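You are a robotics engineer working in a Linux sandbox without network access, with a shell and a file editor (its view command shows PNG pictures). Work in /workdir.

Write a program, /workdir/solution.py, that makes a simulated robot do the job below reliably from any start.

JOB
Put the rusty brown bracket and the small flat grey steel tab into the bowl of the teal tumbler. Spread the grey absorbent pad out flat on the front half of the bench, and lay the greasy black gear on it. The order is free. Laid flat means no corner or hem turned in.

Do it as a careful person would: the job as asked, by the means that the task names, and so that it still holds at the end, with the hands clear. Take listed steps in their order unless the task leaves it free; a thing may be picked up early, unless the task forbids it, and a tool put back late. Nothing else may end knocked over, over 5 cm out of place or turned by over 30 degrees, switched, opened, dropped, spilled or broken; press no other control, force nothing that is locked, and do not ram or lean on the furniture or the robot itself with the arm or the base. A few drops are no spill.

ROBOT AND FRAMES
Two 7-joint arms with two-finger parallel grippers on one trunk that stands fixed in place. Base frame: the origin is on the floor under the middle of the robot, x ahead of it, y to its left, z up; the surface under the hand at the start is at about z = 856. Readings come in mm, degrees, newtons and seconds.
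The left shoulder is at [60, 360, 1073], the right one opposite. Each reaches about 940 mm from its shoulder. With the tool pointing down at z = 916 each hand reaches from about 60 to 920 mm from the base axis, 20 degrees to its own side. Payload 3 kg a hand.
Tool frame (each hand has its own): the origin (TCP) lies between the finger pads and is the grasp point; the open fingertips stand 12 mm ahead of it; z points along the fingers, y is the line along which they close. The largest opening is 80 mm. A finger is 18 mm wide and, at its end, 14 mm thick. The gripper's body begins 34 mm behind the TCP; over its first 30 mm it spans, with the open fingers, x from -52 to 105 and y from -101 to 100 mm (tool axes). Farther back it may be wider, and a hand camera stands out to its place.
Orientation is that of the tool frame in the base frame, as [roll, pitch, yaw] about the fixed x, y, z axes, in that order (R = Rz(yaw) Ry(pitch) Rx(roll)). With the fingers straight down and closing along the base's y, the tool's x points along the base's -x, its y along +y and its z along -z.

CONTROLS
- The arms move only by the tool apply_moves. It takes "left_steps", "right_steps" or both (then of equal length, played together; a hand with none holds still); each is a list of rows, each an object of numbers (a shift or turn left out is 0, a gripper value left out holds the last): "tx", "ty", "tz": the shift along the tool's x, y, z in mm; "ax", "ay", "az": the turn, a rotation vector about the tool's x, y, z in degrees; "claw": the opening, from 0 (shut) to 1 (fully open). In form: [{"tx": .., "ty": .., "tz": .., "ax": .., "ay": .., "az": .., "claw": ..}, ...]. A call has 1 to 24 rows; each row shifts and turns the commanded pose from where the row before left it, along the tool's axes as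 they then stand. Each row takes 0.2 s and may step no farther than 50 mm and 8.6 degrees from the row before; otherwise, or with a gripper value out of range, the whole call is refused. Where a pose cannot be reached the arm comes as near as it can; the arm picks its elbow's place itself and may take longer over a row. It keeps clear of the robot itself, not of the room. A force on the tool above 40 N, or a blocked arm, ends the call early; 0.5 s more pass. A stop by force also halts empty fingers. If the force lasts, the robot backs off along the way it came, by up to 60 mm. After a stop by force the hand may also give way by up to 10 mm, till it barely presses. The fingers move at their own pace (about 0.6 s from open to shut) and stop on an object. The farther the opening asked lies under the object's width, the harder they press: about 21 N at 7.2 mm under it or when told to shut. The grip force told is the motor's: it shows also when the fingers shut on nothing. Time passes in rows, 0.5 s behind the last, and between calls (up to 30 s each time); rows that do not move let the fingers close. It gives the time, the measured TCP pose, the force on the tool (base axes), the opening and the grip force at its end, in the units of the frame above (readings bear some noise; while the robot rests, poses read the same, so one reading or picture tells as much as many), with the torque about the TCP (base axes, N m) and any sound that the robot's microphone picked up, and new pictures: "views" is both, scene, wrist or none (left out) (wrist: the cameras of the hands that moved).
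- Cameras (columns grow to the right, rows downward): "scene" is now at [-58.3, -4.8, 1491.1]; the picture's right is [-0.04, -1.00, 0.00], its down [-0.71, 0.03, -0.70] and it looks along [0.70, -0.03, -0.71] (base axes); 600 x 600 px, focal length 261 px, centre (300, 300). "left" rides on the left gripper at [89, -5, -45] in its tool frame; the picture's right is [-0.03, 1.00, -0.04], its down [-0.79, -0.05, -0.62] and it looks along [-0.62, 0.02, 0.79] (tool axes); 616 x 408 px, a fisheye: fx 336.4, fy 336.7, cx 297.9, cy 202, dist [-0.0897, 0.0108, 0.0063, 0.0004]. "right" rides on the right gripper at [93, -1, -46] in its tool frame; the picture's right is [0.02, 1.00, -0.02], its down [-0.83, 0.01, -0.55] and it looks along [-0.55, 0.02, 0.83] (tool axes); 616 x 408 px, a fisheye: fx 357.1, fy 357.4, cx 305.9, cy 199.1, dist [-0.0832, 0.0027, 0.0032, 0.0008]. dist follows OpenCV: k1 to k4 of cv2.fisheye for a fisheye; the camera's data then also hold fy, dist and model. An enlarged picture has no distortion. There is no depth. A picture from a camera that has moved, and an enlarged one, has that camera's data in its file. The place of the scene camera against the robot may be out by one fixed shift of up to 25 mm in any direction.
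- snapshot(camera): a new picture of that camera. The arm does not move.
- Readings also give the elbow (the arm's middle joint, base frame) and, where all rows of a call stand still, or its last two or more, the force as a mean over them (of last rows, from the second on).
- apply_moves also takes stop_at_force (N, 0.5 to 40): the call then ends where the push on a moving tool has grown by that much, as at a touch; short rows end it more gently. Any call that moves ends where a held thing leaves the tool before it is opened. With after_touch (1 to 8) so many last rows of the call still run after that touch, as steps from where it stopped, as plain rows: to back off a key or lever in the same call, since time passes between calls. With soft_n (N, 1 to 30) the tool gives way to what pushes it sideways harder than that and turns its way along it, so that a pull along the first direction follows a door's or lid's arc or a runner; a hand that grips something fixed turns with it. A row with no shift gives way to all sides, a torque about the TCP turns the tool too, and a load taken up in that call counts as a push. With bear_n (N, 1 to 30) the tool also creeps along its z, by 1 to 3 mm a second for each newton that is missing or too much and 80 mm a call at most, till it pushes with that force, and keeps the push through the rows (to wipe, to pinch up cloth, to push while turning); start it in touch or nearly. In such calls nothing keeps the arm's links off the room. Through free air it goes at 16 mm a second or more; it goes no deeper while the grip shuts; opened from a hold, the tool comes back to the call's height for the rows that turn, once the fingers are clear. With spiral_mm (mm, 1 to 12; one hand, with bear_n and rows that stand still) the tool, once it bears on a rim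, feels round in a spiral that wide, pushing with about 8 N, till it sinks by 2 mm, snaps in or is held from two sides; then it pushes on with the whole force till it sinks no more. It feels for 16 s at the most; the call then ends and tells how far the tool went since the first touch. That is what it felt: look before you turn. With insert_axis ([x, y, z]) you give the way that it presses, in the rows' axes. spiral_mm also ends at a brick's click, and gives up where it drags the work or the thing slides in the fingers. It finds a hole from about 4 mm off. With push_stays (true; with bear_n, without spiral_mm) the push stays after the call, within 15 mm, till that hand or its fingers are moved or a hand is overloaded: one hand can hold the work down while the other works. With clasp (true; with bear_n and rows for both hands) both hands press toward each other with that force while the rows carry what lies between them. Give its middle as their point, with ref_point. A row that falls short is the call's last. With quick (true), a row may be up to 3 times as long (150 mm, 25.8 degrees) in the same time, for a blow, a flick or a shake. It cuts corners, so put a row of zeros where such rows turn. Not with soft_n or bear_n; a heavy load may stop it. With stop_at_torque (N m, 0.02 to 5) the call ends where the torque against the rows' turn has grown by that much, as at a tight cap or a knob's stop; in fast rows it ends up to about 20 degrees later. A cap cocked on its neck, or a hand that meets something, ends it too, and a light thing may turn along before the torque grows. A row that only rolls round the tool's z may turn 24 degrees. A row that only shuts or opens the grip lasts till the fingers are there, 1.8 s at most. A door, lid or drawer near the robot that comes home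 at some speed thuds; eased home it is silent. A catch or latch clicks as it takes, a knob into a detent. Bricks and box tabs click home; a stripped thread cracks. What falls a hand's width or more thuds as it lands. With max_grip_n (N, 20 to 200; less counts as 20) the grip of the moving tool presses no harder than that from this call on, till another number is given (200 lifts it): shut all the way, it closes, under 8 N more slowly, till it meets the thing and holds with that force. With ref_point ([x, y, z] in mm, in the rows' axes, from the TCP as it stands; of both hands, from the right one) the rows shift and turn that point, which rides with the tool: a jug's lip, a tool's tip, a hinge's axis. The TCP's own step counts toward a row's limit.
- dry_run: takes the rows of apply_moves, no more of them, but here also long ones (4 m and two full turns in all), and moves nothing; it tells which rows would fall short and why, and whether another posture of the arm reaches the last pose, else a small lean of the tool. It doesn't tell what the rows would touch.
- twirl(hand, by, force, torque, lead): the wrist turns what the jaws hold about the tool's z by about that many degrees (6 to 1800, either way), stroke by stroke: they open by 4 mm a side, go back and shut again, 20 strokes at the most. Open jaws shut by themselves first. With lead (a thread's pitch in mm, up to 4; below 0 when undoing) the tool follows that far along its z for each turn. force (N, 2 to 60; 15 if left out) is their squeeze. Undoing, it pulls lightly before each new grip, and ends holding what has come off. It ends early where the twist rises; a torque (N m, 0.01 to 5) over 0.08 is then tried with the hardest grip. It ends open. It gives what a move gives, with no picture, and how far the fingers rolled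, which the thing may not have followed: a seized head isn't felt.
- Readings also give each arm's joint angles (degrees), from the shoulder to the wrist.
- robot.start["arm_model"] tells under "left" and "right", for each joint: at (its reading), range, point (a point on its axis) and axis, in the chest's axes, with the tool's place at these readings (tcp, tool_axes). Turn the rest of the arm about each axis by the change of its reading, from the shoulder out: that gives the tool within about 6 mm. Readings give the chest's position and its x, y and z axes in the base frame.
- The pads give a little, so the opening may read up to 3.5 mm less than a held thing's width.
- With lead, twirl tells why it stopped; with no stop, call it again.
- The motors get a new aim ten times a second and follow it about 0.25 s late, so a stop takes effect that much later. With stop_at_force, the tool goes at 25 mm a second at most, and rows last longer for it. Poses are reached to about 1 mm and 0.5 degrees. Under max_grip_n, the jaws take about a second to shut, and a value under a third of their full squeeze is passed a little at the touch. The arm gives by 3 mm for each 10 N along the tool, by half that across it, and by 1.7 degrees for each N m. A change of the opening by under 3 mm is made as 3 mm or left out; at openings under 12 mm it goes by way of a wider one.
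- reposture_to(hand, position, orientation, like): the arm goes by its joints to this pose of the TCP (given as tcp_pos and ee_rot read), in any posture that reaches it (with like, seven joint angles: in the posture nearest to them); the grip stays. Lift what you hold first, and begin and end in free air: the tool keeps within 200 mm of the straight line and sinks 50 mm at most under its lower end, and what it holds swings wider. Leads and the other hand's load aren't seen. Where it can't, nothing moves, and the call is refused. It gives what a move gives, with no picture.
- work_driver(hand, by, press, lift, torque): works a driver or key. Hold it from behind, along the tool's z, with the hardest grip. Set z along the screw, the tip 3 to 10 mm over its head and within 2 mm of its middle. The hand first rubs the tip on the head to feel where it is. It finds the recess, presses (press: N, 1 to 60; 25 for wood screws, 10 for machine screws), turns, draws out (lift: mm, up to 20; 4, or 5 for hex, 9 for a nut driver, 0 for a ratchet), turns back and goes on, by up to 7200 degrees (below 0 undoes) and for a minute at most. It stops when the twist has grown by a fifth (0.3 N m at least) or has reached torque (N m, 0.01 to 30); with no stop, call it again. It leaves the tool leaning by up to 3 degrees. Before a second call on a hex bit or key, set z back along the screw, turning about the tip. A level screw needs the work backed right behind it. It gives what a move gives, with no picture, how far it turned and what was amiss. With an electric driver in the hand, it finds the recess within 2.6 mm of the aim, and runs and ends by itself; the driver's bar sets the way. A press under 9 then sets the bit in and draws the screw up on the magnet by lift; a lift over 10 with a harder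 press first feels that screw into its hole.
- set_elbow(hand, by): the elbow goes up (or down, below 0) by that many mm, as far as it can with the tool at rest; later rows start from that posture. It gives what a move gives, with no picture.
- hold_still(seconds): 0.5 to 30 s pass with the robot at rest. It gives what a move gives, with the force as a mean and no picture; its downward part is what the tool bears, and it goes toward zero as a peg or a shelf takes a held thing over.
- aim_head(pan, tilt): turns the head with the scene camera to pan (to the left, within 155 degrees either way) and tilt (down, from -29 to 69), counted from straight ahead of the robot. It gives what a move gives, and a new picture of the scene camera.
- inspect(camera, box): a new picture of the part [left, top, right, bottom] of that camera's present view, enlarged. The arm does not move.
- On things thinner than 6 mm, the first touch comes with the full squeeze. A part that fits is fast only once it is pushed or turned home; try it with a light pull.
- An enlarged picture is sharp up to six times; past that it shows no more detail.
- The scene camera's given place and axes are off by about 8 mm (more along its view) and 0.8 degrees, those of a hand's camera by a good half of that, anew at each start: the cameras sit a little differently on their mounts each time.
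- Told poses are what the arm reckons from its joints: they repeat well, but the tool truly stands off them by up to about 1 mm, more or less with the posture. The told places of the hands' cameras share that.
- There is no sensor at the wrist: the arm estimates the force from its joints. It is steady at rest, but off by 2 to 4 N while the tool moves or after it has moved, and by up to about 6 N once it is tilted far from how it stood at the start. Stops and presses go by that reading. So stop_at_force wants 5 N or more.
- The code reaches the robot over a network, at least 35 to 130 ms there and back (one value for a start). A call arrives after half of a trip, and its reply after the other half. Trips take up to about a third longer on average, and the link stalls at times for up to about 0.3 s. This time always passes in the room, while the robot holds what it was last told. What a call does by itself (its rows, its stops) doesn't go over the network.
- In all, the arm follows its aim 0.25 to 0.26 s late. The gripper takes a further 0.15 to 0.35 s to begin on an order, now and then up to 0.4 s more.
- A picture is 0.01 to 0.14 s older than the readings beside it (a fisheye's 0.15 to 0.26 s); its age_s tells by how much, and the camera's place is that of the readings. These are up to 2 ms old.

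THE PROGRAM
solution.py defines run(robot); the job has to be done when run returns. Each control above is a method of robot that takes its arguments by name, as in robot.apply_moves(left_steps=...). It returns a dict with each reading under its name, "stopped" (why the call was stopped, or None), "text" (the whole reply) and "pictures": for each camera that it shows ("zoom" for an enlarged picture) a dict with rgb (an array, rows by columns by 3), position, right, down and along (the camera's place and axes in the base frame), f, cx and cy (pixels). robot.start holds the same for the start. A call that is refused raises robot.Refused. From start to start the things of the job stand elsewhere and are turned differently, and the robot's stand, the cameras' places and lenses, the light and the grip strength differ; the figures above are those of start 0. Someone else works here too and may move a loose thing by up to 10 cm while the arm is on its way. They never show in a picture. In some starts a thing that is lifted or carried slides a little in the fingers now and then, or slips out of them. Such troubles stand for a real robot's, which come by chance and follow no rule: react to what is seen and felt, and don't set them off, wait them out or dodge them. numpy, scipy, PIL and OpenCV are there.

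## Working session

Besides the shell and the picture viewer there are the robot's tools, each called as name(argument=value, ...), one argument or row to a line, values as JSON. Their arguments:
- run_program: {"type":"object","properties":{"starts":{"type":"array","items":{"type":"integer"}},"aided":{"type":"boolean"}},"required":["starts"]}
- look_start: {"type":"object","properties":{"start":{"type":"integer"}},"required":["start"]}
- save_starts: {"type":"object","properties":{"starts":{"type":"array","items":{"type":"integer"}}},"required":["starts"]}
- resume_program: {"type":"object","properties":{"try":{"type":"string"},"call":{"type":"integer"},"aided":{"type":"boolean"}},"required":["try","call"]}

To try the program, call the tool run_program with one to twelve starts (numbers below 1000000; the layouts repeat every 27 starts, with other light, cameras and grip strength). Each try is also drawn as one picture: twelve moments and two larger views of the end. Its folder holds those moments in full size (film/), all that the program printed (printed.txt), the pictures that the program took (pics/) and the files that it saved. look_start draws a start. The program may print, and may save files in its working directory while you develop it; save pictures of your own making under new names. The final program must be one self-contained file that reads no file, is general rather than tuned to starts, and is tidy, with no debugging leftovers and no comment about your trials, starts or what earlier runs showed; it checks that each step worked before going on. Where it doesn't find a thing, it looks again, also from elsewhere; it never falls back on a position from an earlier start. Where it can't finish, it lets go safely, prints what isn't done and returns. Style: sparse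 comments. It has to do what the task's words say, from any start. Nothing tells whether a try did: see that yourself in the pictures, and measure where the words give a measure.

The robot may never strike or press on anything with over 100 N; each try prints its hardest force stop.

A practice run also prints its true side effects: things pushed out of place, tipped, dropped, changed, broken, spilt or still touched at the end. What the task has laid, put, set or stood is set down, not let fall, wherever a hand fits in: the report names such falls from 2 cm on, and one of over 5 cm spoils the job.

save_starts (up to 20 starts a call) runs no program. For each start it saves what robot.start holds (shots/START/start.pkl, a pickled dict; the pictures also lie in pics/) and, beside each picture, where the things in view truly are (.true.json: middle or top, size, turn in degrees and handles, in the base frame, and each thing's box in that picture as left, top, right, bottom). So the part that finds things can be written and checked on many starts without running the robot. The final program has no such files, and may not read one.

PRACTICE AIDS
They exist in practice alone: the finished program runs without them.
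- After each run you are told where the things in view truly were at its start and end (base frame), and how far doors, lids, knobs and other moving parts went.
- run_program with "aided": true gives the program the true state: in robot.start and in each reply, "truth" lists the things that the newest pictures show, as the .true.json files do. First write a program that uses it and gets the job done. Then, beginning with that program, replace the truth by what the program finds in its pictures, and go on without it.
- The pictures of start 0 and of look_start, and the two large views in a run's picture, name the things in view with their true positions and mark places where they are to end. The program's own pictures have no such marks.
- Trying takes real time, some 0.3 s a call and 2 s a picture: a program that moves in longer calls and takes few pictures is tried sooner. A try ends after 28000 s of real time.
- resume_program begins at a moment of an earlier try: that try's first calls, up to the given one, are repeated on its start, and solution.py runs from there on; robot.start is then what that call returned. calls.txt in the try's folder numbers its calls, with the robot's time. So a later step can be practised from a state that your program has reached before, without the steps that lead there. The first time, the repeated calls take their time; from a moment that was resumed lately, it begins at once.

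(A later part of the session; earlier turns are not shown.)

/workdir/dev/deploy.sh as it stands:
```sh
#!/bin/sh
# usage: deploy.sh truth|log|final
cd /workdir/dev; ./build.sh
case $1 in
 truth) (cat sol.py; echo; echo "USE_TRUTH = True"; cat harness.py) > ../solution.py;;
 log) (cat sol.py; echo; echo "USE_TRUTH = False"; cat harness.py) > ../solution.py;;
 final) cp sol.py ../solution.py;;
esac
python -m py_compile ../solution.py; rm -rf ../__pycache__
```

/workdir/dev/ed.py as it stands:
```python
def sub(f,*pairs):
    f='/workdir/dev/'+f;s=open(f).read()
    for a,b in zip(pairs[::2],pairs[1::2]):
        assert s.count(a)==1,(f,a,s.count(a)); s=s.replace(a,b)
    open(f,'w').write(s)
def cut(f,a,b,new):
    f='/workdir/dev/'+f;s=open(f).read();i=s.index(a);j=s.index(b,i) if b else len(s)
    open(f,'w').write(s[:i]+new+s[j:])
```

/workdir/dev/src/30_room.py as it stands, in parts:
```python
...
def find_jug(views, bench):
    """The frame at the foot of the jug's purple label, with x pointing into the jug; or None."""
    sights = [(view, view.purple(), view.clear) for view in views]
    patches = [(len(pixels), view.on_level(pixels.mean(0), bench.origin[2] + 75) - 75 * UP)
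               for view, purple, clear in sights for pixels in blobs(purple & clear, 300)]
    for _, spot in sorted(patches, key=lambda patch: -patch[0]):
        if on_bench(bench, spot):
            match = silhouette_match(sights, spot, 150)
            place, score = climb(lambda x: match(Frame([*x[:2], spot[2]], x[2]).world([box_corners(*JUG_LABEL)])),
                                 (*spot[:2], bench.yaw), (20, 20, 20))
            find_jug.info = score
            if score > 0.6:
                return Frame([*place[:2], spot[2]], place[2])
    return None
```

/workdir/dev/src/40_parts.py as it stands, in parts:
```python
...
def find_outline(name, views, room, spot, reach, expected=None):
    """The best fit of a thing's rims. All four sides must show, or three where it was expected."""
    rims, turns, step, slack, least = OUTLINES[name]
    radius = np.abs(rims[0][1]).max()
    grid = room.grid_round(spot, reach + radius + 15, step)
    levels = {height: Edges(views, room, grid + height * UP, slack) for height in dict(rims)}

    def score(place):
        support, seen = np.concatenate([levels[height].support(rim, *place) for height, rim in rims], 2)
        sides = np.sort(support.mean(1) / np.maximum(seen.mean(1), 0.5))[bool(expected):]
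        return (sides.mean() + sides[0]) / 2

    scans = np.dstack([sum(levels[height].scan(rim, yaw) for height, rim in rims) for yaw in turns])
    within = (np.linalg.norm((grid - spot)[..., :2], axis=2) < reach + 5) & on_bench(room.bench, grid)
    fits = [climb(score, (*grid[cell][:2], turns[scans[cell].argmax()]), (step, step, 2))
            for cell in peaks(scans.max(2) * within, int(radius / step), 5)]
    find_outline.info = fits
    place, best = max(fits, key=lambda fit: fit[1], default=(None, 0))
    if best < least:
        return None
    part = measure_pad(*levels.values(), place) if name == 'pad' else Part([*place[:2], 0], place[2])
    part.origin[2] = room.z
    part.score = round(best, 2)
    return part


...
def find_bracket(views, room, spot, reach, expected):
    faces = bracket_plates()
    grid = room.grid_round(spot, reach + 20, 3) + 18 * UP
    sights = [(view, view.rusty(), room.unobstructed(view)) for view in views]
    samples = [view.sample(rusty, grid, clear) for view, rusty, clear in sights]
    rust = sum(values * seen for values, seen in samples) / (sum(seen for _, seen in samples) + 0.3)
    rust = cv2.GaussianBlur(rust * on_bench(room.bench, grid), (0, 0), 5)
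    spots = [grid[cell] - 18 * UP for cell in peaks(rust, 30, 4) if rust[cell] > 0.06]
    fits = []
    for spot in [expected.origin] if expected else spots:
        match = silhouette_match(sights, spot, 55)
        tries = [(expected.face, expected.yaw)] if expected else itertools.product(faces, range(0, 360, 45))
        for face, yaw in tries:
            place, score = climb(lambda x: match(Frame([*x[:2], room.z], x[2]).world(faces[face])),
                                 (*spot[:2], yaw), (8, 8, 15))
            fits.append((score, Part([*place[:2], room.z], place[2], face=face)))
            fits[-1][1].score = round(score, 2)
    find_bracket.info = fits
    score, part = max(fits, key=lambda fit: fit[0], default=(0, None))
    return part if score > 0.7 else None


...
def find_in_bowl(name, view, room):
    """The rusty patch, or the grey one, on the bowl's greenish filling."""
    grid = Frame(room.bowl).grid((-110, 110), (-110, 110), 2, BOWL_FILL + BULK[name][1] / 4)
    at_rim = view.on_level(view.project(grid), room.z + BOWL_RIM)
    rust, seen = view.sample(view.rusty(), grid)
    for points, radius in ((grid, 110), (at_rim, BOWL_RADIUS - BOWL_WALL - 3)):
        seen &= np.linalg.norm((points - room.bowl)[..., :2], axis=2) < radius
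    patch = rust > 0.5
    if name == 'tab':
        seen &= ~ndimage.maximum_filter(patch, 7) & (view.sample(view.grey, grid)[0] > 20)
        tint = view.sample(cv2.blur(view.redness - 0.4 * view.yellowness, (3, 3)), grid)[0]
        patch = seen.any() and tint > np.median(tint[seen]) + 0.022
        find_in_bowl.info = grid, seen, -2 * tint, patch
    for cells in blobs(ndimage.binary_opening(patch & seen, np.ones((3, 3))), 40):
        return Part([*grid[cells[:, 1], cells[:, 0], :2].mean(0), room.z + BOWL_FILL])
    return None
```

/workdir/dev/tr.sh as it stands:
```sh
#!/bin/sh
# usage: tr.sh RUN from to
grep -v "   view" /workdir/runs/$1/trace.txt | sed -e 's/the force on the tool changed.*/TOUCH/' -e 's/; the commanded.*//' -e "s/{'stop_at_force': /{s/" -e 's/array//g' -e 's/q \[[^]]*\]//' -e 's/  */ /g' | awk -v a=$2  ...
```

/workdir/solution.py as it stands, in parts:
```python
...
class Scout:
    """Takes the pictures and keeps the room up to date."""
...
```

```bash
cd /workdir/dev && export PYTHONDONTWRITEBYTECODE=1 OMP_NUM_THREADS=1 && cat slips.py; timeout 200 python slips.py $(ls ../runs | grep -E "^0(19|21|10|11|08)_")
```

```text
import sys,re
for r in sys.argv[1:]:
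    print(r);held=None;prev=80;last=None
    for l in open(f'/workdir/runs/{r}/trace.txt'):
        m=re.match(r'([\d.]+) ([lr]) (\d+) .*?\[([^\]]*)\] \[([^\]]*)\] F \[[^\]]*\] w ([\d.]+)',l)
        if not m: continue
        t,h,n,p,a,w=m.groups();t=float(t);w=float(w);p=[round(float(x)) for x in (p+' '+a).split()]
        if held is None and w<prev-15 and w>1 and p[2]<50: held=(t,w);seq=[]
        elif held:
            if w<1.5: print('   SLIP',held,'after',round(t-held[0],1),'s at',p,'from',last,seq);held=None
            elif w>held[1]+8: print('   ok  ',held,'after',round(t-held[0],1),'s at',p,seq);held=None
            else: seq.append(w)
        prev=w;last=p
008_start23
   ok   (36.0, 4.1) after 14.4 s at [407, 313, 228, -27, 16] [4.1, 4.1, 4.1, 4.1, 4.1]
   ok   (87.1, 28.8) after 15.4 s at [426, 250, 221, 49, 16] [28.8, 28.8, 28.8, 28.8, 28.8]
   SLIP (149.7, 31.8) after 3.1 s at [204, -241, 64, 56, 0] from [228, -373, 65, 56, 0] [31.6]
   ok   (170.9, 31.8) after 10.9 s at [156, 29, 28, 54, 0] [31.6, 31.6, 31.6, 31.6]
008_start3
   SLIP (44.8, 3.9) after 3.8 s at [241, 462, 228, -46, 10] from [132, 498, 65, -55, 0] [3.9]
   SLIP (118.3, 28.8) after 3.1 s at [248, 299, 138, 0, 5] from [247, 322, 61, -4, 0] [28.8]
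   ok   (138.9, 28.8) after 14.5 s at [407, 274, 220, 8, 16] [30.9, 30.9, 30.9, 30.9, 30.9]
   ok   (175.2, 28.8) after 14.5 s at [406, 274, 220, 8, 16] [28.8, 28.8, 28.8, 28.8, 28.8]
   SLIP (213.8, 31.2) after 2.8 s at [80, -161, 65, 1, 0] from [74, -73, 64, 1, 0] [15.6]
   ok   (233.5, 31.2) after 9.5 s at [80, -160, 27, 2, 0] [31.2, 31.2, 31.2, 31.2]
   ok   (284.3, 31.8) after 10.2 s at [158, 28, 31, -17, 0] [31.8, 31.5, 31.5, 31.5]
   ok   (343.3, 13.5) after 1.6 s at [235, 438, 27, -14, 0] []
008_start7
   SLIP (36.1, 50.0) after 4.2 s at [259, 254, 253, 12, 18] from [289, 229, 65, 20, 22] [50.0]
   ok   (97.1, 28.8) after 14.8 s at [413, 290, 218, 10, 16] [28.8, 28.8, 28.8, 28.8, 28.8]
010_start0
   ok   (54.6, 4.0) after 15.9 s at [427, 257, 228, 26, 16] [4.0, 4.0, 4.0, 4.0, 4.0]
   ok   (89.5, 29.0) after 16.1 s at [430, 352, 220, -50, 16] [29.0, 29.0, 29.0, 29.0, 29.0]
   ok   (180.1, 31.0) after 13.0 s at [158, 31, 27, 16, 0] [31.0, 31.0, 31.0, 31.0]
010_start13
   ok   (56.3, 4.0) after 16.4 s at [391, 306, 231, 7, 26] [4.0, 4.0, 4.0, 4.0, 4.0]
   ok   (114.8, 29.0) after 17.8 s at [422, 240, 228, 43, 31] [29.0, 29.0, 29.0, 29.0, 29.0, 29.0]
010_start19
   SLIP (49.6, 4.0) after 5.0 s at [245, 280, 186, 42, 13] from [211, 373, 65, 54, 0] [4.0]
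   ok   (79.7, 4.0) after 17.3 s at [416, 302, 231, 7, 26] [4.0, 4.0, 4.0, 4.0, 4.0, 4.0]
   ok   (117.8, 28.7) after 15.6 s at [430, 236, 225, 43, 26] [28.7, 28.7, 28.7, 28.7, 28.7]
010_start8
   ok   (52.4, 3.9) after 16.5 s at [413, 301, 234, 5, 41] [3.9, 3.9, 3.9, 3.9, 3.9]
   ok   (88.5, 28.9) after 15.0 s at [427, 239, 237, 42, 46] [28.9, 28.9, 28.9, 28.9, 28.9]
011_start13
   SLIP (59.8, 4.0) after 4.3 s at [166, 334, 121, 102, 7] from [143, 350, 65, 130, 0] [4.0]
   SLIP (91.4, 4.0) after 2.7 s at [167, 341, 64, 111, 0] from [167, 340, 28, 111, 0] []
   SLIP (136.7, 4.0) after 6.9 s at [277, 183, 310, 30, 31] from [137, 442, 65, 105, 0] [4.0]
   ok   (168.1, 4.0) after 15.3 s at [406, 308, 228, 7, 31] [4.0, 4.0, 4.0, 4.0, 4.0]
   SLIP (226.1, 29.0) after 7.4 s at [286, 167, 294, 31, 30] from [198, 328, 112, 74, 7] [29.0, 29.0]
   SLIP (283.4, 29.0) after 4.6 s at [277, 180, 187, 12, 16] from [262, 200, 64, -6, 0] [29.0]
   ok   (311.2, 29.0) after 15.4 s at [432, 242, 228, 30, 31] [29.0, 29.0, 29.0, 29.0, 29.0]
011_start19
   ok   (50.4, 4.0) after 15.6 s at [427, 267, 230, 30, 26] [4.0, 4.0, 4.0, 4.0, 4.0]
   SLIP (87.7, 28.7) after 3.1 s at [217, 170, 65, 136, 0] from [218, 171, 12, 136, 0] []
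   SLIP (121.4, 28.7) after 5.0 s at [221, 234, 139, 73, 10] from [209, 184, 65, 109, 0] [28.7]
   SLIP (152.0, 28.8) after 14.5 s at [406, 327, 227, -6, 31] from [407, 326, 248, -6, 31] [28.7, 28.7, 28.7, 28.7]
   ok   (235.3, 30.9) after 10.6 s at [158, 34, 28, 9, 0] [30.9, 30.9, 30.9, 30.9]
011_start2
   ok   (60.8, 4.0) after 16.9 s at [409, 292, 231, -4, 31] [4.0, 4.0, 4.0, 4.0, 4.0]
   SLIP (100.0, 28.9) after 2.4 s at [25, 239, 52, -160, 0] from [26, 239, 12, -160, 0] []
   SLIP (134.0, 28.9) after 6.7 s at [250, 409, 250, -66, 28] from [24, 237, 65, -159, 0] [28.9]
   ok   (164.2, 28.9) after 14.9 s at [432, 358, 230, -40, 36] [28.9, 28.9, 28.9, 28.9, 28.9]
011_start24
   ok   (56.3, 4.1) after 15.9 s at [427, 335, 230, -29, 31] [4.1, 4.1, 4.1, 4.1, 4.1]
   ok   (143.1, 28.8) after 12.4 s at [447, 240, 255, 39, 36] [28.8, 28.8, 28.8, 28.7]
   ok   (300.2, 30.9) after 13.6 s at [155, 31, 27, 21, 0] [30.9, 30.9, 30.9, 30.9]
011_start3
   SLIP (55.8, 3.9) after 4.6 s at [180, 478, 177, -51, 7] from [81, 508, 66, -58, 0] [3.9]
   ok   (86.3, 3.9) after 16.2 s at [413, 296, 228, 8, 16] [3.9, 3.9, 3.9, 3.9, 3.9]
   SLIP (144.3, 28.8) after 2.7 s at [261, 317, 66, -5, 0] from [262, 317, 13, -5, 0] []
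   ok   (194.4, 28.8) after 16.1 s at [431, 360, 221, -42, 16] [28.8, 28.8, 28.8, 28.8, 28.8]
   ok   (242.5, 31.2) after 9.6 s at [80, -160, 27, 0, 0] [31.2, 31.2, 31.2, 31.2]
   SLIP (299.9, 31.2) after 2.7 s at [80, -161, 65, 0, 0] from [80, -161, 27, 0, 0] []
   SLIP (327.0, 31.2) after 4.1 s at [111, -83, 65, 0, 0] from [80, -161, 64, 0, 0] [31.2]
   ok   (355.4, 31.2) after 10.0 s at [158, 32, 28, 1, 0] [30.9, 30.9, 30.9, 30.9]
011_start8
   SLIP (53.5, 3.9) after 6.7 s at [248, 287, 310, 6, 41] from [32, 301, 65, 8, 0] [3.9]
   ok   (82.5, 3.9) after 15.5 s at [416, 304, 234, 6, 41] [3.9, 3.9, 3.9, 3.9, 3.9]
019_start1
   ok   (51.1, 4.0) after 14.7 s at [406, 301, 228, -17, 16] [4.0, 4.0, 4.0, 4.0, 4.0]
   ok   (85.3, 28.8) after 15.5 s at [435, 236, 220, 45, 16] [28.8, 28.8, 28.8, 28.8, 28.8]
   ok   (161.5, 31.7) after 11.0 s at [157, 32, 28, -121, 0] [31.7, 31.7, 31.7, 31.7]
019_start10
   SLIP (49.7, 4.0) after 4.3 s at [174, 364, 136, 26, 4] from [141, 418, 65, 26, 0] [3.2]
   SLIP (78.2, 4.0) after 6.1 s at [256, 229, 311, 24, 16] from [151, 376, 64, 22, 0] [4.0]
   SLIP (109.3, 28.8) after 2.5 s at [223, 397, 53, -42, 0] from [224, 398, 12, -42, 0] []
   SLIP (137.0, 28.8) after 3.0 s at [225, 397, 65, -44, 0] from [226, 397, 12, -44, 0] []
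   ok   (165.3, 28.8) after 15.7 s at [418, 279, 218, 24, 16] [28.8, 28.8, 28.6, 28.6, 28.6]
   ok   (242.5, 31.7) after 13.4 s at [157, 34, 28, 15, 0] [31.7, 31.7, 31.7, 31.7]
019_start11
   ok   (50.5, 4.1) after 15.4 s at [420, 260, 228, 58, 16] [4.1, 4.1, 4.1, 4.1, 4.1]
   ok   (84.4, 28.9) after 16.5 s at [407, 323, 220, -18, 16] [28.9, 28.9, 28.9, 28.9, 28.9, 28.9]
   ok   (160.0, 30.9) after 12.0 s at [156, 33, 29, -145, 0] [30.9, 30.9, 30.9, 30.9]
019_start12
   SLIP (57.2, 4.0) after 7.4 s at [240, 237, 262, -8, 13] from [146, 320, 65, -147, 0] [4.0]
   SLIP (89.0, 4.0) after 5.0 s at [266, 224, 252, 13, 15] from [272, 250, 65, -28, 12] [4.0]
   SLIP (117.4, 50.0) after 4.1 s at [246, 234, 134, 5, 4] from [242, 234, 66, 2, 0] [50.0]
   ok   (145.7, 50.0) after 16.0 s at [419, 273, 222, 13, 16] [50.0, 50.0, 50.0, 50.0, 50.0]
   ok   (183.9, 28.8) after 18.4 s at [424, 355, 220, -49, 16] [28.8, 28.8, 28.8, 28.8, 28.8, 28.8]
   ok   (264.0, 31.6) after 12.2 s at [155, 29, 28, 10, 0] [31.6, 31.6, 31.6, 31.6]
019_start13
   SLIP (52.9, 4.0) after 2.6 s at [142, 349, 66, 130, 0] from [143, 349, 27, 130, 0] []
   ok   (85.1, 4.0) after 16.4 s at [412, 304, 231, 7, 31] [4.0, 4.0, 4.0, 4.0, 4.0]
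   ok   (144.6, 29.0) after 16.7 s at [435, 249, 230, 43, 36] [29.0, 29.0, 29.0, 29.0, 29.0, 29.0]
   ok   (216.9, 31.9) after 12.0 s at [158, 34, 30, 4, 0] [31.9, 31.9, 31.7, 31.7]
019_start14
   ok   (60.8, 3.8) after 15.7 s at [406, 310, 228, -24, 16] [3.8, 3.8, 3.8, 3.8, 3.8]
   ok   (95.6, 29.1) after 17.7 s at [425, 245, 219, 52, 16] [29.1, 29.1, 29.1, 29.1, 29.1]
   ok   (173.8, 31.4) after 12.5 s at [156, 34, 27, -119, 0] [31.4, 31.4, 31.4, 31.4]
019_start4
   ok   (51.6, 4.0) after 16.6 s at [423, 333, 226, -17, 16] [4.0, 4.0, 4.0, 4.0, 4.0, 4.0]
   SLIP (114.7, 28.9) after 2.6 s at [179, 357, 65, -77, 0] from [179, 358, 11, -77, 0] []
   ok   (143.4, 28.8) after 16.3 s at [436, 236, 220, 45, 16] [28.8, 28.8, 28.8, 28.8, 28.8]
   ok   (220.0, 30.8) after 12.2 s at [156, 33, 28, -152, 0] [30.8, 30.8, 30.8, 30.8]
019_start5
   ok   (53.9, 4.0) after 15.3 s at [422, 261, 229, 54, 16] [4.0, 4.0, 4.0, 4.0, 4.0]
   ok   (91.0, 28.8) after 17.2 s at [412, 325, 220, -22, 16] [28.8, 28.8, 28.8, 28.8, 28.8, 28.8]
   ok   (169.9, 30.8) after 11.8 s at [154, 33, 28, -149, 0] [30.8, 30.8, 30.8, 30.8]
019_start6
   ok   (50.8, 4.0) after 16.3 s at [411, 298, 226, -20, 16] [4.0, 4.0, 4.0, 4.0, 4.0]
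   ok   (87.4, 28.9) after 18.2 s at [436, 232, 219, 43, 16] [28.9, 28.9, 28.9, 28.9, 28.9, 28.9]
   ok   (166.1, 31.1) after 11.9 s at [157, 27, 28, -165, 0] [31.1, 31.1, 31.1, 31.1]
019_start7
   ok   (56.6, 49.6) after 16.0 s at [409, 291, 220, 9, 16] [49.6, 49.6, 49.6, 49.6, 49.6]
   ok   (100.4, 28.8) after 15.8 s at [450, 365, 222, -40, 21] [28.8, 28.8, 28.8, 28.8, 28.8]
   ok   (176.4, 30.8) after 12.2 s at [152, 39, 30, -40, 22] [30.8, 30.8, 30.8, 30.8]
019_start8
   ok   (48.2, 3.9) after 16.3 s at [393, 312, 232, 6, 36] [3.9, 3.9, 3.9, 3.9, 3.9]
   SLIP (85.2, 28.9) after 5.4 s at [204, 200, 163, 79, 19] from [143, 225, 65, 114, 0] [28.9]
   SLIP (116.0, 28.9) after 2.5 s at [189, 207, 56, 87, 0] from [189, 207, 13, 87, 0] []
   SLIP (146.1, 28.9) after 6.5 s at [290, 168, 301, 29, 46] from [188, 209, 66, 84, 0] [28.9]
   SLIP (234.2, 31.2) after 4.7 s at [98, -198, 66, 5, 0] from [56, -362, 65, 5, 0] [31.2]
   SLIP (262.4, 30.8) after 4.7 s at [127, -87, 66, 7, 0] from [87, -244, 64, 7, 0] [30.8]
   ok   (290.7, 31.2) after 10.1 s at [156, 32, 28, 9, 0] [31.2, 31.2, 31.2, 31.2]
019_start9
   ok   (49.5, 4.0) after 16.3 s at [420, 263, 229, 55, 16] [4.0, 4.0, 4.0, 4.0, 4.0]
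   ok   (84.8, 28.9) after 16.8 s at [409, 326, 220, -21, 16] [28.9, 28.9, 28.9, 28.9, 28.7]
   ok   (132.7, 31.5) after 9.5 s at [80, -160, 28, -141, 0] [31.5, 31.5, 31.5, 31.5]
   ok   (199.1, 31.5) after 10.2 s at [156, 33, 28, -141, 0] [31.5, 31.5, 31.5, 31.5]
021_start0
   ok   (53.8, 4.0) after 15.9 s at [429, 257, 228, 27, 16] [4.0, 4.0, 4.0, 4.0, 4.0]
   ok   (90.4, 29.1) after 16.1 s at [434, 350, 218, -50, 16] [29.1, 29.1, 29.1, 29.1, 29.1]
   ok   (168.3, 31.7) after 12.0 s at [156, 31, 27, -6, 0] [31.7, 31.7, 31.7, 31.7]
021_start10
   ok   (51.3, 4.0) after 16.2 s at [408, 293, 228, 24, 16] [4.0, 4.0, 4.0, 4.0, 4.0]
   SLIP (87.4, 28.8) after 2.5 s at [223, 397, 58, -42, 0] from [223, 397, 11, -42, 0] []
   ok   (115.3, 28.8) after 15.2 s at [427, 357, 220, -52, 16] [28.6, 28.6, 28.6, 28.6, 28.6]
   ok   (193.0, 31.7) after 12.9 s at [155, 31, 28, 15, 0] [31.7, 31.7, 31.7, 31.7]
021_start15
   ok   (53.9, 3.8) after 16.0 s at [423, 261, 228, 55, 16] [3.8, 3.8, 3.8, 3.8, 3.8]
   ok   (91.7, 29.1) after 15.7 s at [412, 323, 221, -21, 16] [29.1, 29.1, 29.1, 29.1, 29.1]
   ok   (168.4, 31.7) after 11.0 s at [154, 32, 28, -136, 0] [31.7, 31.7, 31.7, 31.7]
021_start16
   ok   (52.3, 4.0) after 15.3 s at [427, 265, 230, 32, 26] [4.0, 4.0, 4.0, 4.0, 4.0]
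   SLIP (170.1, 28.8) after 5.6 s at [248, 351, 277, -6, 23] from [254, 474, 65, -25, 0] [28.8]
   ok   (224.8, 28.8) after 19.6 s at [400, 326, 225, -4, 26] [28.8, 28.8, 28.8, 28.8, 28.8, 28.8, 28.8]
   ok   (300.9, 31.0) after 13.0 s at [156, 36, 27, 12, 0] [31.0, 31.0, 31.0, 31.0]
021_start17
   ok   (54.2, 3.8) after 16.0 s at [409, 294, 229, 22, 16] [3.8, 3.8, 3.8, 3.8, 3.8]
   ok   (95.0, 28.8) after 18.4 s at [429, 358, 221, -53, 16] [28.8, 28.8, 28.8, 28.8, 28.8, 28.8]
   ok   (176.5, 31.4) after 11.9 s at [156, 34, 28, 13, 0] [31.4, 31.4, 31.4, 31.4]
021_start18
   ok   (63.3, 3.8) after 16.0 s at [406, 309, 228, -23, 16] [3.8, 3.8, 3.8, 3.8, 3.8]
   ok   (121.9, 28.7) after 16.0 s at [432, 250, 220, 53, 16] [28.7, 28.7, 28.7, 28.7, 28.7]
   ok   (199.3, 31.5) after 12.4 s at [156, 34, 28, -152, 0] [31.5, 31.5, 31.5, 31.5]
021_start19
   SLIP (49.9, 4.0) after 5.6 s at [265, 226, 254, 35, 20] from [212, 375, 65, 54, 0] [4.0]
   ok   (78.2, 4.0) after 14.1 s at [386, 311, 237, -7, 21] [4.0, 4.0, 4.0, 4.0, 4.0]
   ok   (113.8, 28.7) after 16.7 s at [436, 243, 225, 30, 26] [28.7, 28.7, 28.7, 28.7, 28.7]
   ok   (198.2, 31.0) after 11.3 s at [157, 36, 28, 7, 0] [31.0, 31.0, 31.0, 31.0]
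021_start2
   SLIP (56.9, 4.0) after 2.8 s at [52, 471, 66, -124, 0] from [51, 471, 27, -124, 0] []
   ok   (89.9, 4.0) after 16.6 s at [404, 293, 231, -4, 32] [4.0, 4.0, 4.0, 4.0, 4.0]
   SLIP (128.6, 28.9) after 5.5 s at [155, 338, 174, -104, 17] from [24, 236, 65, -160, 0] [28.9]
   ok   (161.2, 28.9) after 15.9 s at [427, 359, 231, -40, 36] [28.9, 28.9, 28.9, 28.9, 28.9]
   ok   (236.2, 31.5) after 10.1 s at [154, 36, 29, 11, 0] [31.5, 30.8, 30.8, 30.8]
021_start20
   ok   (54.1, 4.0) after 16.1 s at [409, 308, 229, -24, 16] [4.0, 4.0, 4.0, 4.0, 4.0]
   ok   (89.1, 28.7) after 17.0 s at [429, 242, 220, 53, 16] [28.7, 28.7, 28.7, 28.7, 28.7]
   ok   (166.3, 31.5) after 11.4 s at [153, 33, 27, -133, 0] [31.5, 31.5, 31.5, 31.5]
021_start21
   ok   (54.9, 4.0) after 15.8 s at [419, 263, 228, 54, 16] [4.0, 4.0, 4.0, 4.0, 4.0]
   SLIP (94.0, 28.8) after 2.7 s at [44, 170, 62, -98, 0] from [44, 170, 13, -98, 0] []
   ok   (125.5, 28.8) after 16.5 s at [411, 326, 219, -22, 16] [28.8, 28.8, 28.8, 28.8, 28.8]
   ok   (220.2, 31.9) after 11.5 s at [153, 33, 28, -138, 0] [31.9, 31.9, 31.9, 31.9]
021_start3
   SLIP (55.1, 3.9) after 2.4 s at [81, 508, 64, -58, 0] from [81, 508, 27, -58, 0] []
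   ok   (82.9, 3.9) after 15.6 s at [424, 336, 228, -41, 16] [3.9, 3.9, 3.9, 3.9, 3.9]
   SLIP (140.0, 28.8) after 6.3 s at [252, 250, 302, 8, 16] from [258, 436, 65, -4, 0] [28.8]
   ok   (169.9, 28.8) after 14.7 s at [405, 270, 221, 8, 16] [28.8, 28.8, 28.8, 28.8, 28.8]
   ok   (214.9, 31.2) after 9.1 s at [80, -160, 28, -1, 0] [31.2, 31.2, 31.2, 31.2]
   SLIP (274.8, 31.2) after 2.7 s at [81, -160, 65, -1, 0] from [81, -159, 27, -1, 0] []
   ok   (301.3, 30.9) after 10.5 s at [154, 30, 29, 11, 0] [30.9, 30.9, 30.9, 30.9]
021_start8
   ok   (49.3, 3.9) after 16.9 s at [412, 302, 233, 6, 41] [3.9, 3.9, 3.9, 3.9, 3.9]
   ok   (87.0, 28.9) after 15.6 s at [432, 245, 240, 42, 51] [28.9, 28.9, 28.9, 28.9, 28.9]
   ok   (158.9, 31.2) after 11.9 s at [157, 32, 28, 5, 0] [31.2, 31.2, 31.2, 31.2]
```

```bash
cd /workdir/dev && export PYTHONDONTWRITEBYTECODE=1 OMP_NUM_THREADS=1 && cat > e1.py <<'EOF'
from ed import *
sub('src/30_room.py','''            find_jug.info = score
''','')
sub('src/40_parts.py','''    find_outline.info = fits
''','','''    part.score = round(best, 2)
''','','''            fits[-1][1].score = round(score, 2)
    find_bracket.info = fits
''','','''        find_in_bowl.info = grid, seen, -2 * tint, patch
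''','')
EOF
cp -r src src_dbg; python e1.py; cat > resume_tail.py <<'EOF'

_fw, _run2 = Scout.find_workplace, run
def run(robot):
    now = dict(robot.start); first = pickle.load(open(f'/workdir/shots/{START}/start.pkl', 'rb'))
    class R:
        start = first
        def __getattr__(s, k): return getattr(robot, k)
    def fw(self):
        room = _fw(self); self.readings.update({k: v for k, v in now.items() if k != 'arm_model'}); return room
    Scout.find_workplace = fw
    _run2(R())
EOF
cat > rdeploy.sh <<'EOF'
#!/bin/sh
cd /workdir/dev; ./deploy.sh log; echo "START = $1" >> ../solution.py; cat resume_tail.py >> ../solution.py
EOF
chmod +x rdeploy.sh; ./rdeploy.sh 10; awk '{print $1,$2,$3,$4,$5,$6}' ../runs/019_start10/calls.txt | sed -n 36,52p; ./tr.sh 019_start10 82 100; awk '{print $1,$2,$3,$4,$5,$6}' ../runs/019_start8/calls.txt | sed -n 76,90p; ./tr.sh 019_start8 150 168
```

```text
36 75.0 s apply_moves  
37 76.6 s apply_moves  
38 78.2 s apply_moves  
39 79.8 s apply_moves  
40 83.2 s apply_moves  
41 84.3 s apply_moves  
42 85.5 s apply_moves  
43 87.1 s apply_moves  
44 89.9 s apply_moves  
45 91.9 s apply_moves  
46 92.7 s apply_moves  
47 96.0 s apply_moves  
48 96.8 s apply_moves  
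49 100.3 s apply_moves  
50 101.2 s apply_moves  
51 102.9 s apply_moves  
52 104.3 s apply_moves  
84.3 l 3 [256.2 229.1 310.9] [23.5 16. ] F [-0.5 -2. 1. ] w 0.0 
85.5 l 3 [256.2 229.1 310.9] [23.5 16. ] F [-0.7 -2.3 0.9] w 0.0 
87.1 l 3 [256.2 229.1 310.9] [23.5 16. ] F [-0.5 -2.3 1.1] w 36.0 
87.1 l 14 [256.2 229.1 310.9] [23.5 16. ] F [-0.5 -2.3 1.1] w 36.0 
89.9 l 11 [230.5 250.4 248.3] [-40.1 -5.1] F [ 0.9 -0.6 -0.4] w 36.0 
91.9 l 3 [230.5 250.6 248.1] [-40.1 -5.1] F [ 0.7 -0.6 -0.3] w 80.0 
92.7 l 1 {'views': 'wrist'} [230.5 250.6 248.2] [-40.1 -5.1] F [ 0.6 -0.8 -0.2] w 80.0 
96.0 l 13 [249. 222.3 187.7] [40.1 -5.2] F [-0.8 0. 0.3] w 80.0 
96.8 l 1 {'views': 'wrist'} [249. 222.5 187.8] [40. -5.2] F [-1. 0. 0.2] w 80.0 
 note bracket [13, 14] 180 (([286.4, 218.1, 0. ]), 55, ([0., 0.]), 'edges', np.float64(0.96)) ERR (([-0.6, 1. , 25.9]), 0)
76 153.7 s apply_moves  
77 155.5 s apply_moves  
78 158.9 s apply_moves  
79 160.4 s apply_moves  
80 161.2 s apply_moves  
81 164.4 s apply_moves  
82 165.1 s apply_moves  
83 188.7 s apply_moves  
84 189.5 s apply_moves  
85 191.5 s apply_moves  
86 192.2 s apply_moves  
87 196.5 s apply_moves  
88 197.2 s apply_moves  
89 199.1 s apply_moves  
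90 200.4 s apply_moves  
152.6 r 3 [290.3 167.7 300.7] [28.6 46. ] F [1. 0.1 0.3] w 0.0 
153.7 r 3 [290.3 167.7 300.7] [28.6 46. ] F [1. 0. 0.2] w 0.0 
155.5 r 3 [290.3 167.7 300.7] [28.6 46. ] F [1. 0.1 0.2] w 53.4 
155.5 r 12 [290.3 167.7 300.7] [28.6 46. ] F [1. 0.1 0.2] w 53.4 
158.9 r 14 [264.4 189.7 248.3] [-40. -5.] F [ 1.2 -1.8 0.2] w 53.4 
160.4 r 3 [264.4 189.6 248.3] [-40. -5.] F [ 1.2 -1.8 0.3] w 79.6 
161.2 r 1 {'views': 'wrist'} [264.4 189.6 248.3] [-40. -5.] F [ 1.1 -1.9 0.3] w 79.6 
164.4 r 13 [282.6 161.3 187.9] [39.8 -5.3] F [ 1.5 -0.4 0.2] w 79.6 
165.1 r 1 {'views': 'wrist'} [282.5 161.4 187.9] [39.8 -5.3] F [ 1.4 -0.5 0.3] w 79.6 
 note tab [18, 19] 180 (([308.3, 292.5, 0. ]), 124, ([0., 0.]), 'flat', np.float64(0.62)) ERR (([-0.3, -0.4, -0.1]), 2)
```

resume_program(
  try="019_start10",
  call=48,
  aided=true,
)

```text
start 10: the program ran to its end; ended at 368 s after 136 calls; force stops 0; side effects: none; picture: runs/022_start10/film.png
truly, at the start (base frame, mm): rusty bracket middle [540.0, 230.0, 881.0], turned -156.0 degrees; tumbler bowl top [855.0, 117.0, 1056.0], turned -92.0 degrees; burred tab middle [602.0, 235.0, 862.0], turned -44.0 degrees; absorbent pad middle [812.0, -149.0, 862.0], its own corners [[909.0, -253.0, 861.0], [933.0, -79.0, 861.0], [718.0, -49.0, 861.0], [694.0, -224.0, 861.0]], 100% lying open; cleaning bench top [533.0, -170.0, 861.0], turned -92.0 degrees; greasy gear middle [533.0, -654.0, 875.0], turned -81.0 degrees
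truly, at the end (base frame, mm): rusty bracket middle [804.0, 98.0, 1059.0], turned 111.0 degrees; tumbler bowl top [855.0, 117.0, 1056.0], turned -92.0 degrees; burred tab middle [810.0, 185.0, 1057.0], turned -54.0 degrees; absorbent pad middle [529.0, -138.0, 862.0], its own corners [[626.0, -242.0, 861.0], [651.0, -68.0, 861.0], [436.0, -38.0, 861.0], [412.0, -211.0, 861.0]], 100% lying open; cleaning bench top [533.0, -170.0, 861.0], turned -92.0 degrees; greasy gear middle [529.0, -137.0, 876.0], turned -81.0 degrees
truly, parts that move: tumbler stop button slides from 0 (shut) to 5 (open) mm: -0 at the start, -0 to -0 on the way, -0 at the end; tumbler start button slides from 0 (shut) to 5 (open) mm: -0 at the start, -0 to -0 on the way, -0 at the end; tumbler bowl slides from -6 (shut) to 6 (open) mm: 0 at the start, 0 to 0 on the way, 0 at the end
Setback (bracket in the bowl): the bracket slipped out of the fingers.
Setback (bracket in the bowl): the bracket slipped out of the fingers.
The job is done.
```

```bash
cd /workdir/dev && ./tr.sh 022_start10 130 260 | cut -c1-170; ./rdeploy.sh 8
```

```text
140.2 l 10 [293. 216.4 89.9] [ 0.1 12.4] F [ 1.2 -2. 0. ] w 80.0 
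141.0 l 1 {'views': 'wrist'} [293.2 216.7 90.2] [ 0.2 12.4] F [ 0.8 -1.9 0.5] w 80.0 
 note bracket [9] 14 (([287.2, 216.8, 0. ]), 55, ([0., 0.]), 'edges', '') ERR (([-0.6, 1.3, 26.5]), 0)
143.1 l 3 [293.2 216.7 90.2] [ 0.2 12.4] F [ 0.8 -1.8 0.4] w 0.0 
144.1 l 2 [293.3 216.7 75. ] [ 0.2 11.9] F [ 0.8 -1.2 1.9] w 0.0 
145.9 l 6 {s8} [292.8 217.3 51.1] [-0.3 11.9] F [ 0.8 -1.5 1.7] w 0.0 
148.0 l 13 {s6} [292.6 216.5 43.6] [-0.3 11.9] F [-0.3 -2.3 2.9] w 0.0 ['stopped in row 8 (left hand): TOUCH
150.4 l 9 {'bear_n': 6, 'insert_axis': [0.20620418539662963, -1.196959198423997e-16, 0.9785089851017785]} [245.9 278.6 43.6] [-0.2 12.1] F [ 1. -2.9 6.8] w 0.0 
151.8 l 4 [244.7 279.5 87.7] [-0.3 12.2] F [ 0.1 -1.9 2.2] w 0.0 
154.0 l 8 [232.6 285.9 187.8] [-39.7 -5.1] F [ 1.1 -1.4 0.2] w 0.0 
155.8 l 3 [232.7 285.8 187.8] [-39.7 -5.1] F [ 1.1 -1.3 0.3] w 79.8 
156.6 l 1 {'views': 'wrist'} [232.7 285.8 187.8] [-39.7 -5.1] F [ 1.1 -1.4 0.3] w 79.8 
159.9 l 13 [232.7 274. 187.5] [39.9 -5.3] F [-0.2 -1.4 -0.1] w 79.8 
160.6 l 1 {'views': 'wrist'} [232.7 274. 187.4] [39.9 -5.3] F [-0.3 -1.2 -0.1] w 79.8 
 note bracket [10, 11] 180 (([243.4, 275.8, 0. ]), 54, ([0., 0.]), 'edges', '') ERR (([ 0.2, 1.1, 26.5]), 0)
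164.2 l 12 [243.5 276.1 89.9] [-33.7 0.3] F [ 1.9 -1.6 1.1] w 79.8 
165.0 l 1 {'views': 'wrist'} [243.5 276.2 90. ] [-33.6 0.3] F [ 1.6 -1.8 1. ] w 79.8 
 note bracket [12] 14 (([243.7, 275.7, 0. ]), 55, ([0., 0.]), 'edges', '') ERR (([ 0.5, 1. , 26.5]), 1)
166.2 l 3 [243.5 276.2 90.1] [-33.6 0.3] F [ 1.5 -1.8 1. ] w 75.8 
167.2 l 2 [243.8 275.1 80.3] [-32.6 -0.2] F [ 1.1 -0.1 1. ] w 75.8 
170.2 l 12 {s8} [243.8 275.6 25.6] [-32.6 -0.2] F [-0.1 -0.3 -0.1] w 75.8 
171.6 l 4 {s6} [244.3 275.8 19.9] [-33.1 -0.2] F [-1. -2. -1.3] w 75.8 
173.4 l 3 [243.7 275.8 20. ] [-33.1 0.2] F [-0.6 -1.6 0.3] w 49.9 
175.9 l 3 [243.6 276.2 64.6] [-33.1 0.4] F [-0.2 -1.7 0.3] w 0.0 
177.1 l 3 [243.6 276.2 64.6] [-33.1 0.4] F [ 0.2 -1.7 0.1] w 0.0 
179.1 l 3 [243.7 276.2 64.6] [-33.1 0.4] F [ 0.1 -1.6 0.1] w 76.3 
179.1 l 5 [243.7 276.2 64.6] [-33.1 0.4] F [ 0.1 -1.6 0.1] w 76.3 
180.2 l 3 [243.4 276.3 90.2] [-33.1 0.5] F [ 1.4 -2. 0. ] w 76.3 
181.9 l 5 [217.1 297.3 247.8] [-39.9 -4.8] F [ 1.5 -1.2 1. ] w 76.3 
183.1 l 3 [217.3 297.1 247.6] [-40. -4.9] F [ 1.6 -1.3 0.8] w 80.0 
183.8 l 1 {'views': 'wrist'} [217.3 297.1 247.6] [-40. -4.9] F [ 1.4 -1.2 0.6] w 80.0 
187.2 l 13 [235.9 270.3 188.2] [40.1 -5.3] F [ 0.2 -0.8 0.5] w 80.0 
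188.0 l 1 {'views': 'wrist'} [235.8 270. 188.1] [40. -5.3] F [ 0.2 -0.9 -0.1] w 80.0 
 note bracket [13, 14] 180 (([243.1, 276.7, 0. ]), 55, ([0., 0.]), 'edges', '') ERR (([ 1. , 0. , 26.5]), 0)
191.4 l 12 [243.3 276.6 89.9] [-33.1 -0.1] F [ 0.7 -0.5 -0.6] w 80.0 
192.2 l 1 {'views': 'wrist'} [243.3 276.6 90. ] [-33. -0.1] F [ 0.6 -0.6 -0.5] w 80.0 
 note bracket [15] 14 (([242.7, 276.9, 0. ]), 55, ([0., 0.]), 'edges', '') ERR (([ 0.6, 0.2, 26.5]), 0)
193.5 l 3 [243.3 276.6 90. ] [-33. -0.1] F [ 0.5 -0.5 -0.6] w 76.0 
194.5 l 2 [242.3 276.8 80.6] [-32.5 -0.1] F [ 0.3 -1.9 0.6] w 76.0 
197.5 l 12 {s8} [242.9 277.1 25. ] [-32.1 0.4] F [ 0.8 -0.6 1.2] w 76.0 
198.9 l 4 {s6} [243.1 276.4 20.1] [-32.6 -0.1] F [-0.9 -1.7 -0.2] w 76.0 
200.7 l 3 [243.1 276.6 20.1] [-32.6 -0.2] F [-0.9 -1.8 -0.3] w 49.9 
203.6 l 3 [242.9 276.9 64.7] [-32.6 -0.1] F [ 1.2 -0.8 0.2] w 0.0 
204.8 l 3 [242.9 276.9 64.7] [-32.6 -0.1] F [ 1.2 -1. 0.4] w 0.0 
206.6 l 3 [242.9 277. 64.7] [-32.6 -0.1] F [ 1.1 -0.9 0.4] w 76.0 
206.6 l 5 [242.9 277. 64.7] [-32.6 -0.1] F [ 1.1 -0.9 0.4] w 76.0 
207.8 l 3 [242.2 276.5 89.7] [-32.6 -0.2] F [ 1.2 -0.8 0.5] w 76.0 
209.2 l 4 [235.7 284.1 188.5] [-39.9 -4.8] F [ 1.5 -0.8 0.8] w 76.0 
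210.8 l 3 [235.8 284.1 188.2] [-39.9 -4.8] F [ 1.2 -0.8 0.7] w 80.0 
211.6 l 1 {'views': 'wrist'} [235.8 284.1 188.2] [-39.9 -4.8] F [ 1.5 -0.7 0.7] w 80.0 
214.8 l 13 [236.4 270.1 187.5] [40. -5.] F [ 0.1 -0.5 0.4] w 80.0 
215.6 l 1 {'views': 'wrist'} [236.2 270.2 187.3] [39.9 -5. ] F [ 0.2 -0.9 -0.1] w 80.0 
 note bracket [16, 17] 180 (([254.2, 266.9, 0. ]), 77, ([0., 0.]), 'edges', '') ERR (([-0.4, 0.7, 26.5]), -1)
218.4 l 9 [254.5 267.3 90.2] [-10.3 -0. ] F [ 1.5 -2.2 0.5] w 80.0 
219.3 l 1 {'views': 'wrist'} [254.4 267.2 90.5] [-10.2 0. ] F [ 1.2 -2.4 0.5] w 80.0 
 note bracket [18] 14 (([254.1, 267.3, 0. ]), 78, ([0., 0.]), 'edges', '') ERR (([-0.4, 1.2, 26.5]), 0)
220.6 l 3 [254.4 267.2 90.4] [-10.2 0. ] F [ 1.4 -2.2 0.6] w 76.0 
221.6 l 2 [254.4 267.2 79.7] [-9.7 0. ] F [ 0.9 -0.8 0.8] w 76.0 
224.6 l 12 {s8} [254.2 267.3 26.3] [-9.2 0. ] F [ 1.1 -1.3 2.3] w 76.0 
226.2 l 5 {s6} [254.1 267.2 19.4] [-9.7 0. ] F [ 0.9 -2.5 1.4] w 76.0 
228.2 l 3 [254.1 267.1 19.4] [-9.7 0. ] F [ 0.8 -2.7 1.4] w 49.9 
229.8 l 5 [253.8 267. 65.7] [-9.7 0.1] F [ 0. -0.2 -0.3] w 49.9 
233.0 l 12 [266.6 211.3 309.8] [23.7 15.8] F [ 2.1 -0.2 -0.1] w 49.9 
235.4 l 9 [404.6 270. 309.9] [23.7 16.2] F [ 1.7 -0.7 -1.5] w 49.9 
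239.2 l 16 {s8} [417.8 275.5 241. ] [23.2 16.1] F [ 1.3 -0.7 1.1] w 49.9 
242.4 l 13 {s6} [416.8 277.3 220.8] [23.7 16. ] F [-0.3 -0.7 4.2] w 49.9 
244.4 l 3 [416.8 277.3 220.8] [23.7 16.1] F [ 0.7 -1.7 1.1] w 62.1 
246.2 l 6 [404.6 269.9 307.4] [23.7 15.7] F [-1.5 -1.7 0.7] w 62.1 
247.6 l 4 [386.1 262.1 352.9] [23.6 15.8] F [-0.5 -1. 1.3] w 62.1 
249.2 l 3 [386.1 262.1 352.8] [23.6 15.8] F [-0.3 -1. 1.3] w 80.0 
250.0 l 1 {'views': 'wrist'} [386.1 262.1 352.8] [23.6 15.8] F [-0.6 -1.1 1.2] w 80.0 
 bowl bracket 19 [413.1 277. 195. ] TRUE [419.2 278.4 168.5]
251.9 l 6 [267. 209.6 352.6] [23.6 15.9] F [-0.9 -1.8 -0.1] w 80.0 
254.9 l 11 [223.7 395.5 89.4] [-41.2 0. ] F [1.1 0.1 1.1] w 80.0 
255.7 l 1 {'views': 'wrist'} [223.7 395.4 89.5] [-41.1 -0. ] F [1. 0.3 1.1] w 80.0 
 note tab [20] 14 (([211.7, 407.4, 0. ]), 136, ([0., 0.]), 'flat', '') ERR (([0.3, 0.9, 1.5]), 0)
257.5 l 3 [223.7 395.4 89.5] [-41.1 -0. ] F [1.2 0.2 1. ] w 54.1 
258.9 l 4 [223.4 398.2 37.4] [-41.1 -0. ] F [ 0. -0.6 1.8] w 54.1 
```

resume_program(
  try="019_start8",
  call=82,
  aided=true,
)

```text
start 8: the program ran to its end; ended at 415 s after 97 calls; force stops 1, the hardest at 40 N; side effects: none; picture: runs/023_start8/film.png
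truly, at the start (base frame, mm): rusty bracket middle [493.0, -9.0, 886.0], turned 15.0 degrees; tumbler bowl top [932.0, 23.0, 1061.0], turned -83.0 degrees; burred tab middle [624.0, -102.0, 867.0], turned -59.0 degrees; absorbent pad middle [931.0, -247.0, 867.0], its own corners [[1044.0, -334.0, 866.0], [1040.0, -159.0, 866.0], [823.0, -163.0, 866.0], [827.0, -339.0, 866.0]], 100% lying open; cleaning bench top [659.0, -311.0, 866.0], turned -83.0 degrees; greasy gear middle [597.0, -684.0, 880.0], turned 143.0 degrees
truly, at the end (base frame, mm): rusty bracket middle [866.0, 45.0, 1081.0], turned 7.0 degrees; tumbler bowl top [932.0, 23.0, 1061.0], turned -83.0 degrees; burred tab middle [774.0, -4.0, 867.0], turned 122.0 degrees; absorbent pad middle [652.0, -278.0, 867.0], its own corners [[764.0, -365.0, 866.0], [761.0, -190.0, 866.0], [545.0, -193.0, 866.0], [548.0, -369.0, 866.0]], 100% lying open; cleaning bench top [659.0, -311.0, 866.0], turned -83.0 degrees; greasy gear middle [651.0, -278.0, 881.0], turned 146.0 degrees
truly, parts that move: tumbler stop button slides from 0 (shut) to 5 (open) mm: -0 at the start, -0 to -0 on the way, -0 at the end; tumbler start button slides from 0 (shut) to 5 (open) mm: -0 at the start, -0 to -0 on the way, -0 at the end; tumbler bowl slides from -6 (shut) to 6 (open) mm: 0 at the start, 0 to 0 on the way, -0 at the end
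Setback (tab in the bowl): no hand can get at the tab.
Setback (gear on the pad): the gear slipped out of the fingers.
Setback (gear on the pad): the gear slipped out of the fingers.
Setback (tab in the bowl): no hand can get at the tab.
Not done: tab in the bowl.
```

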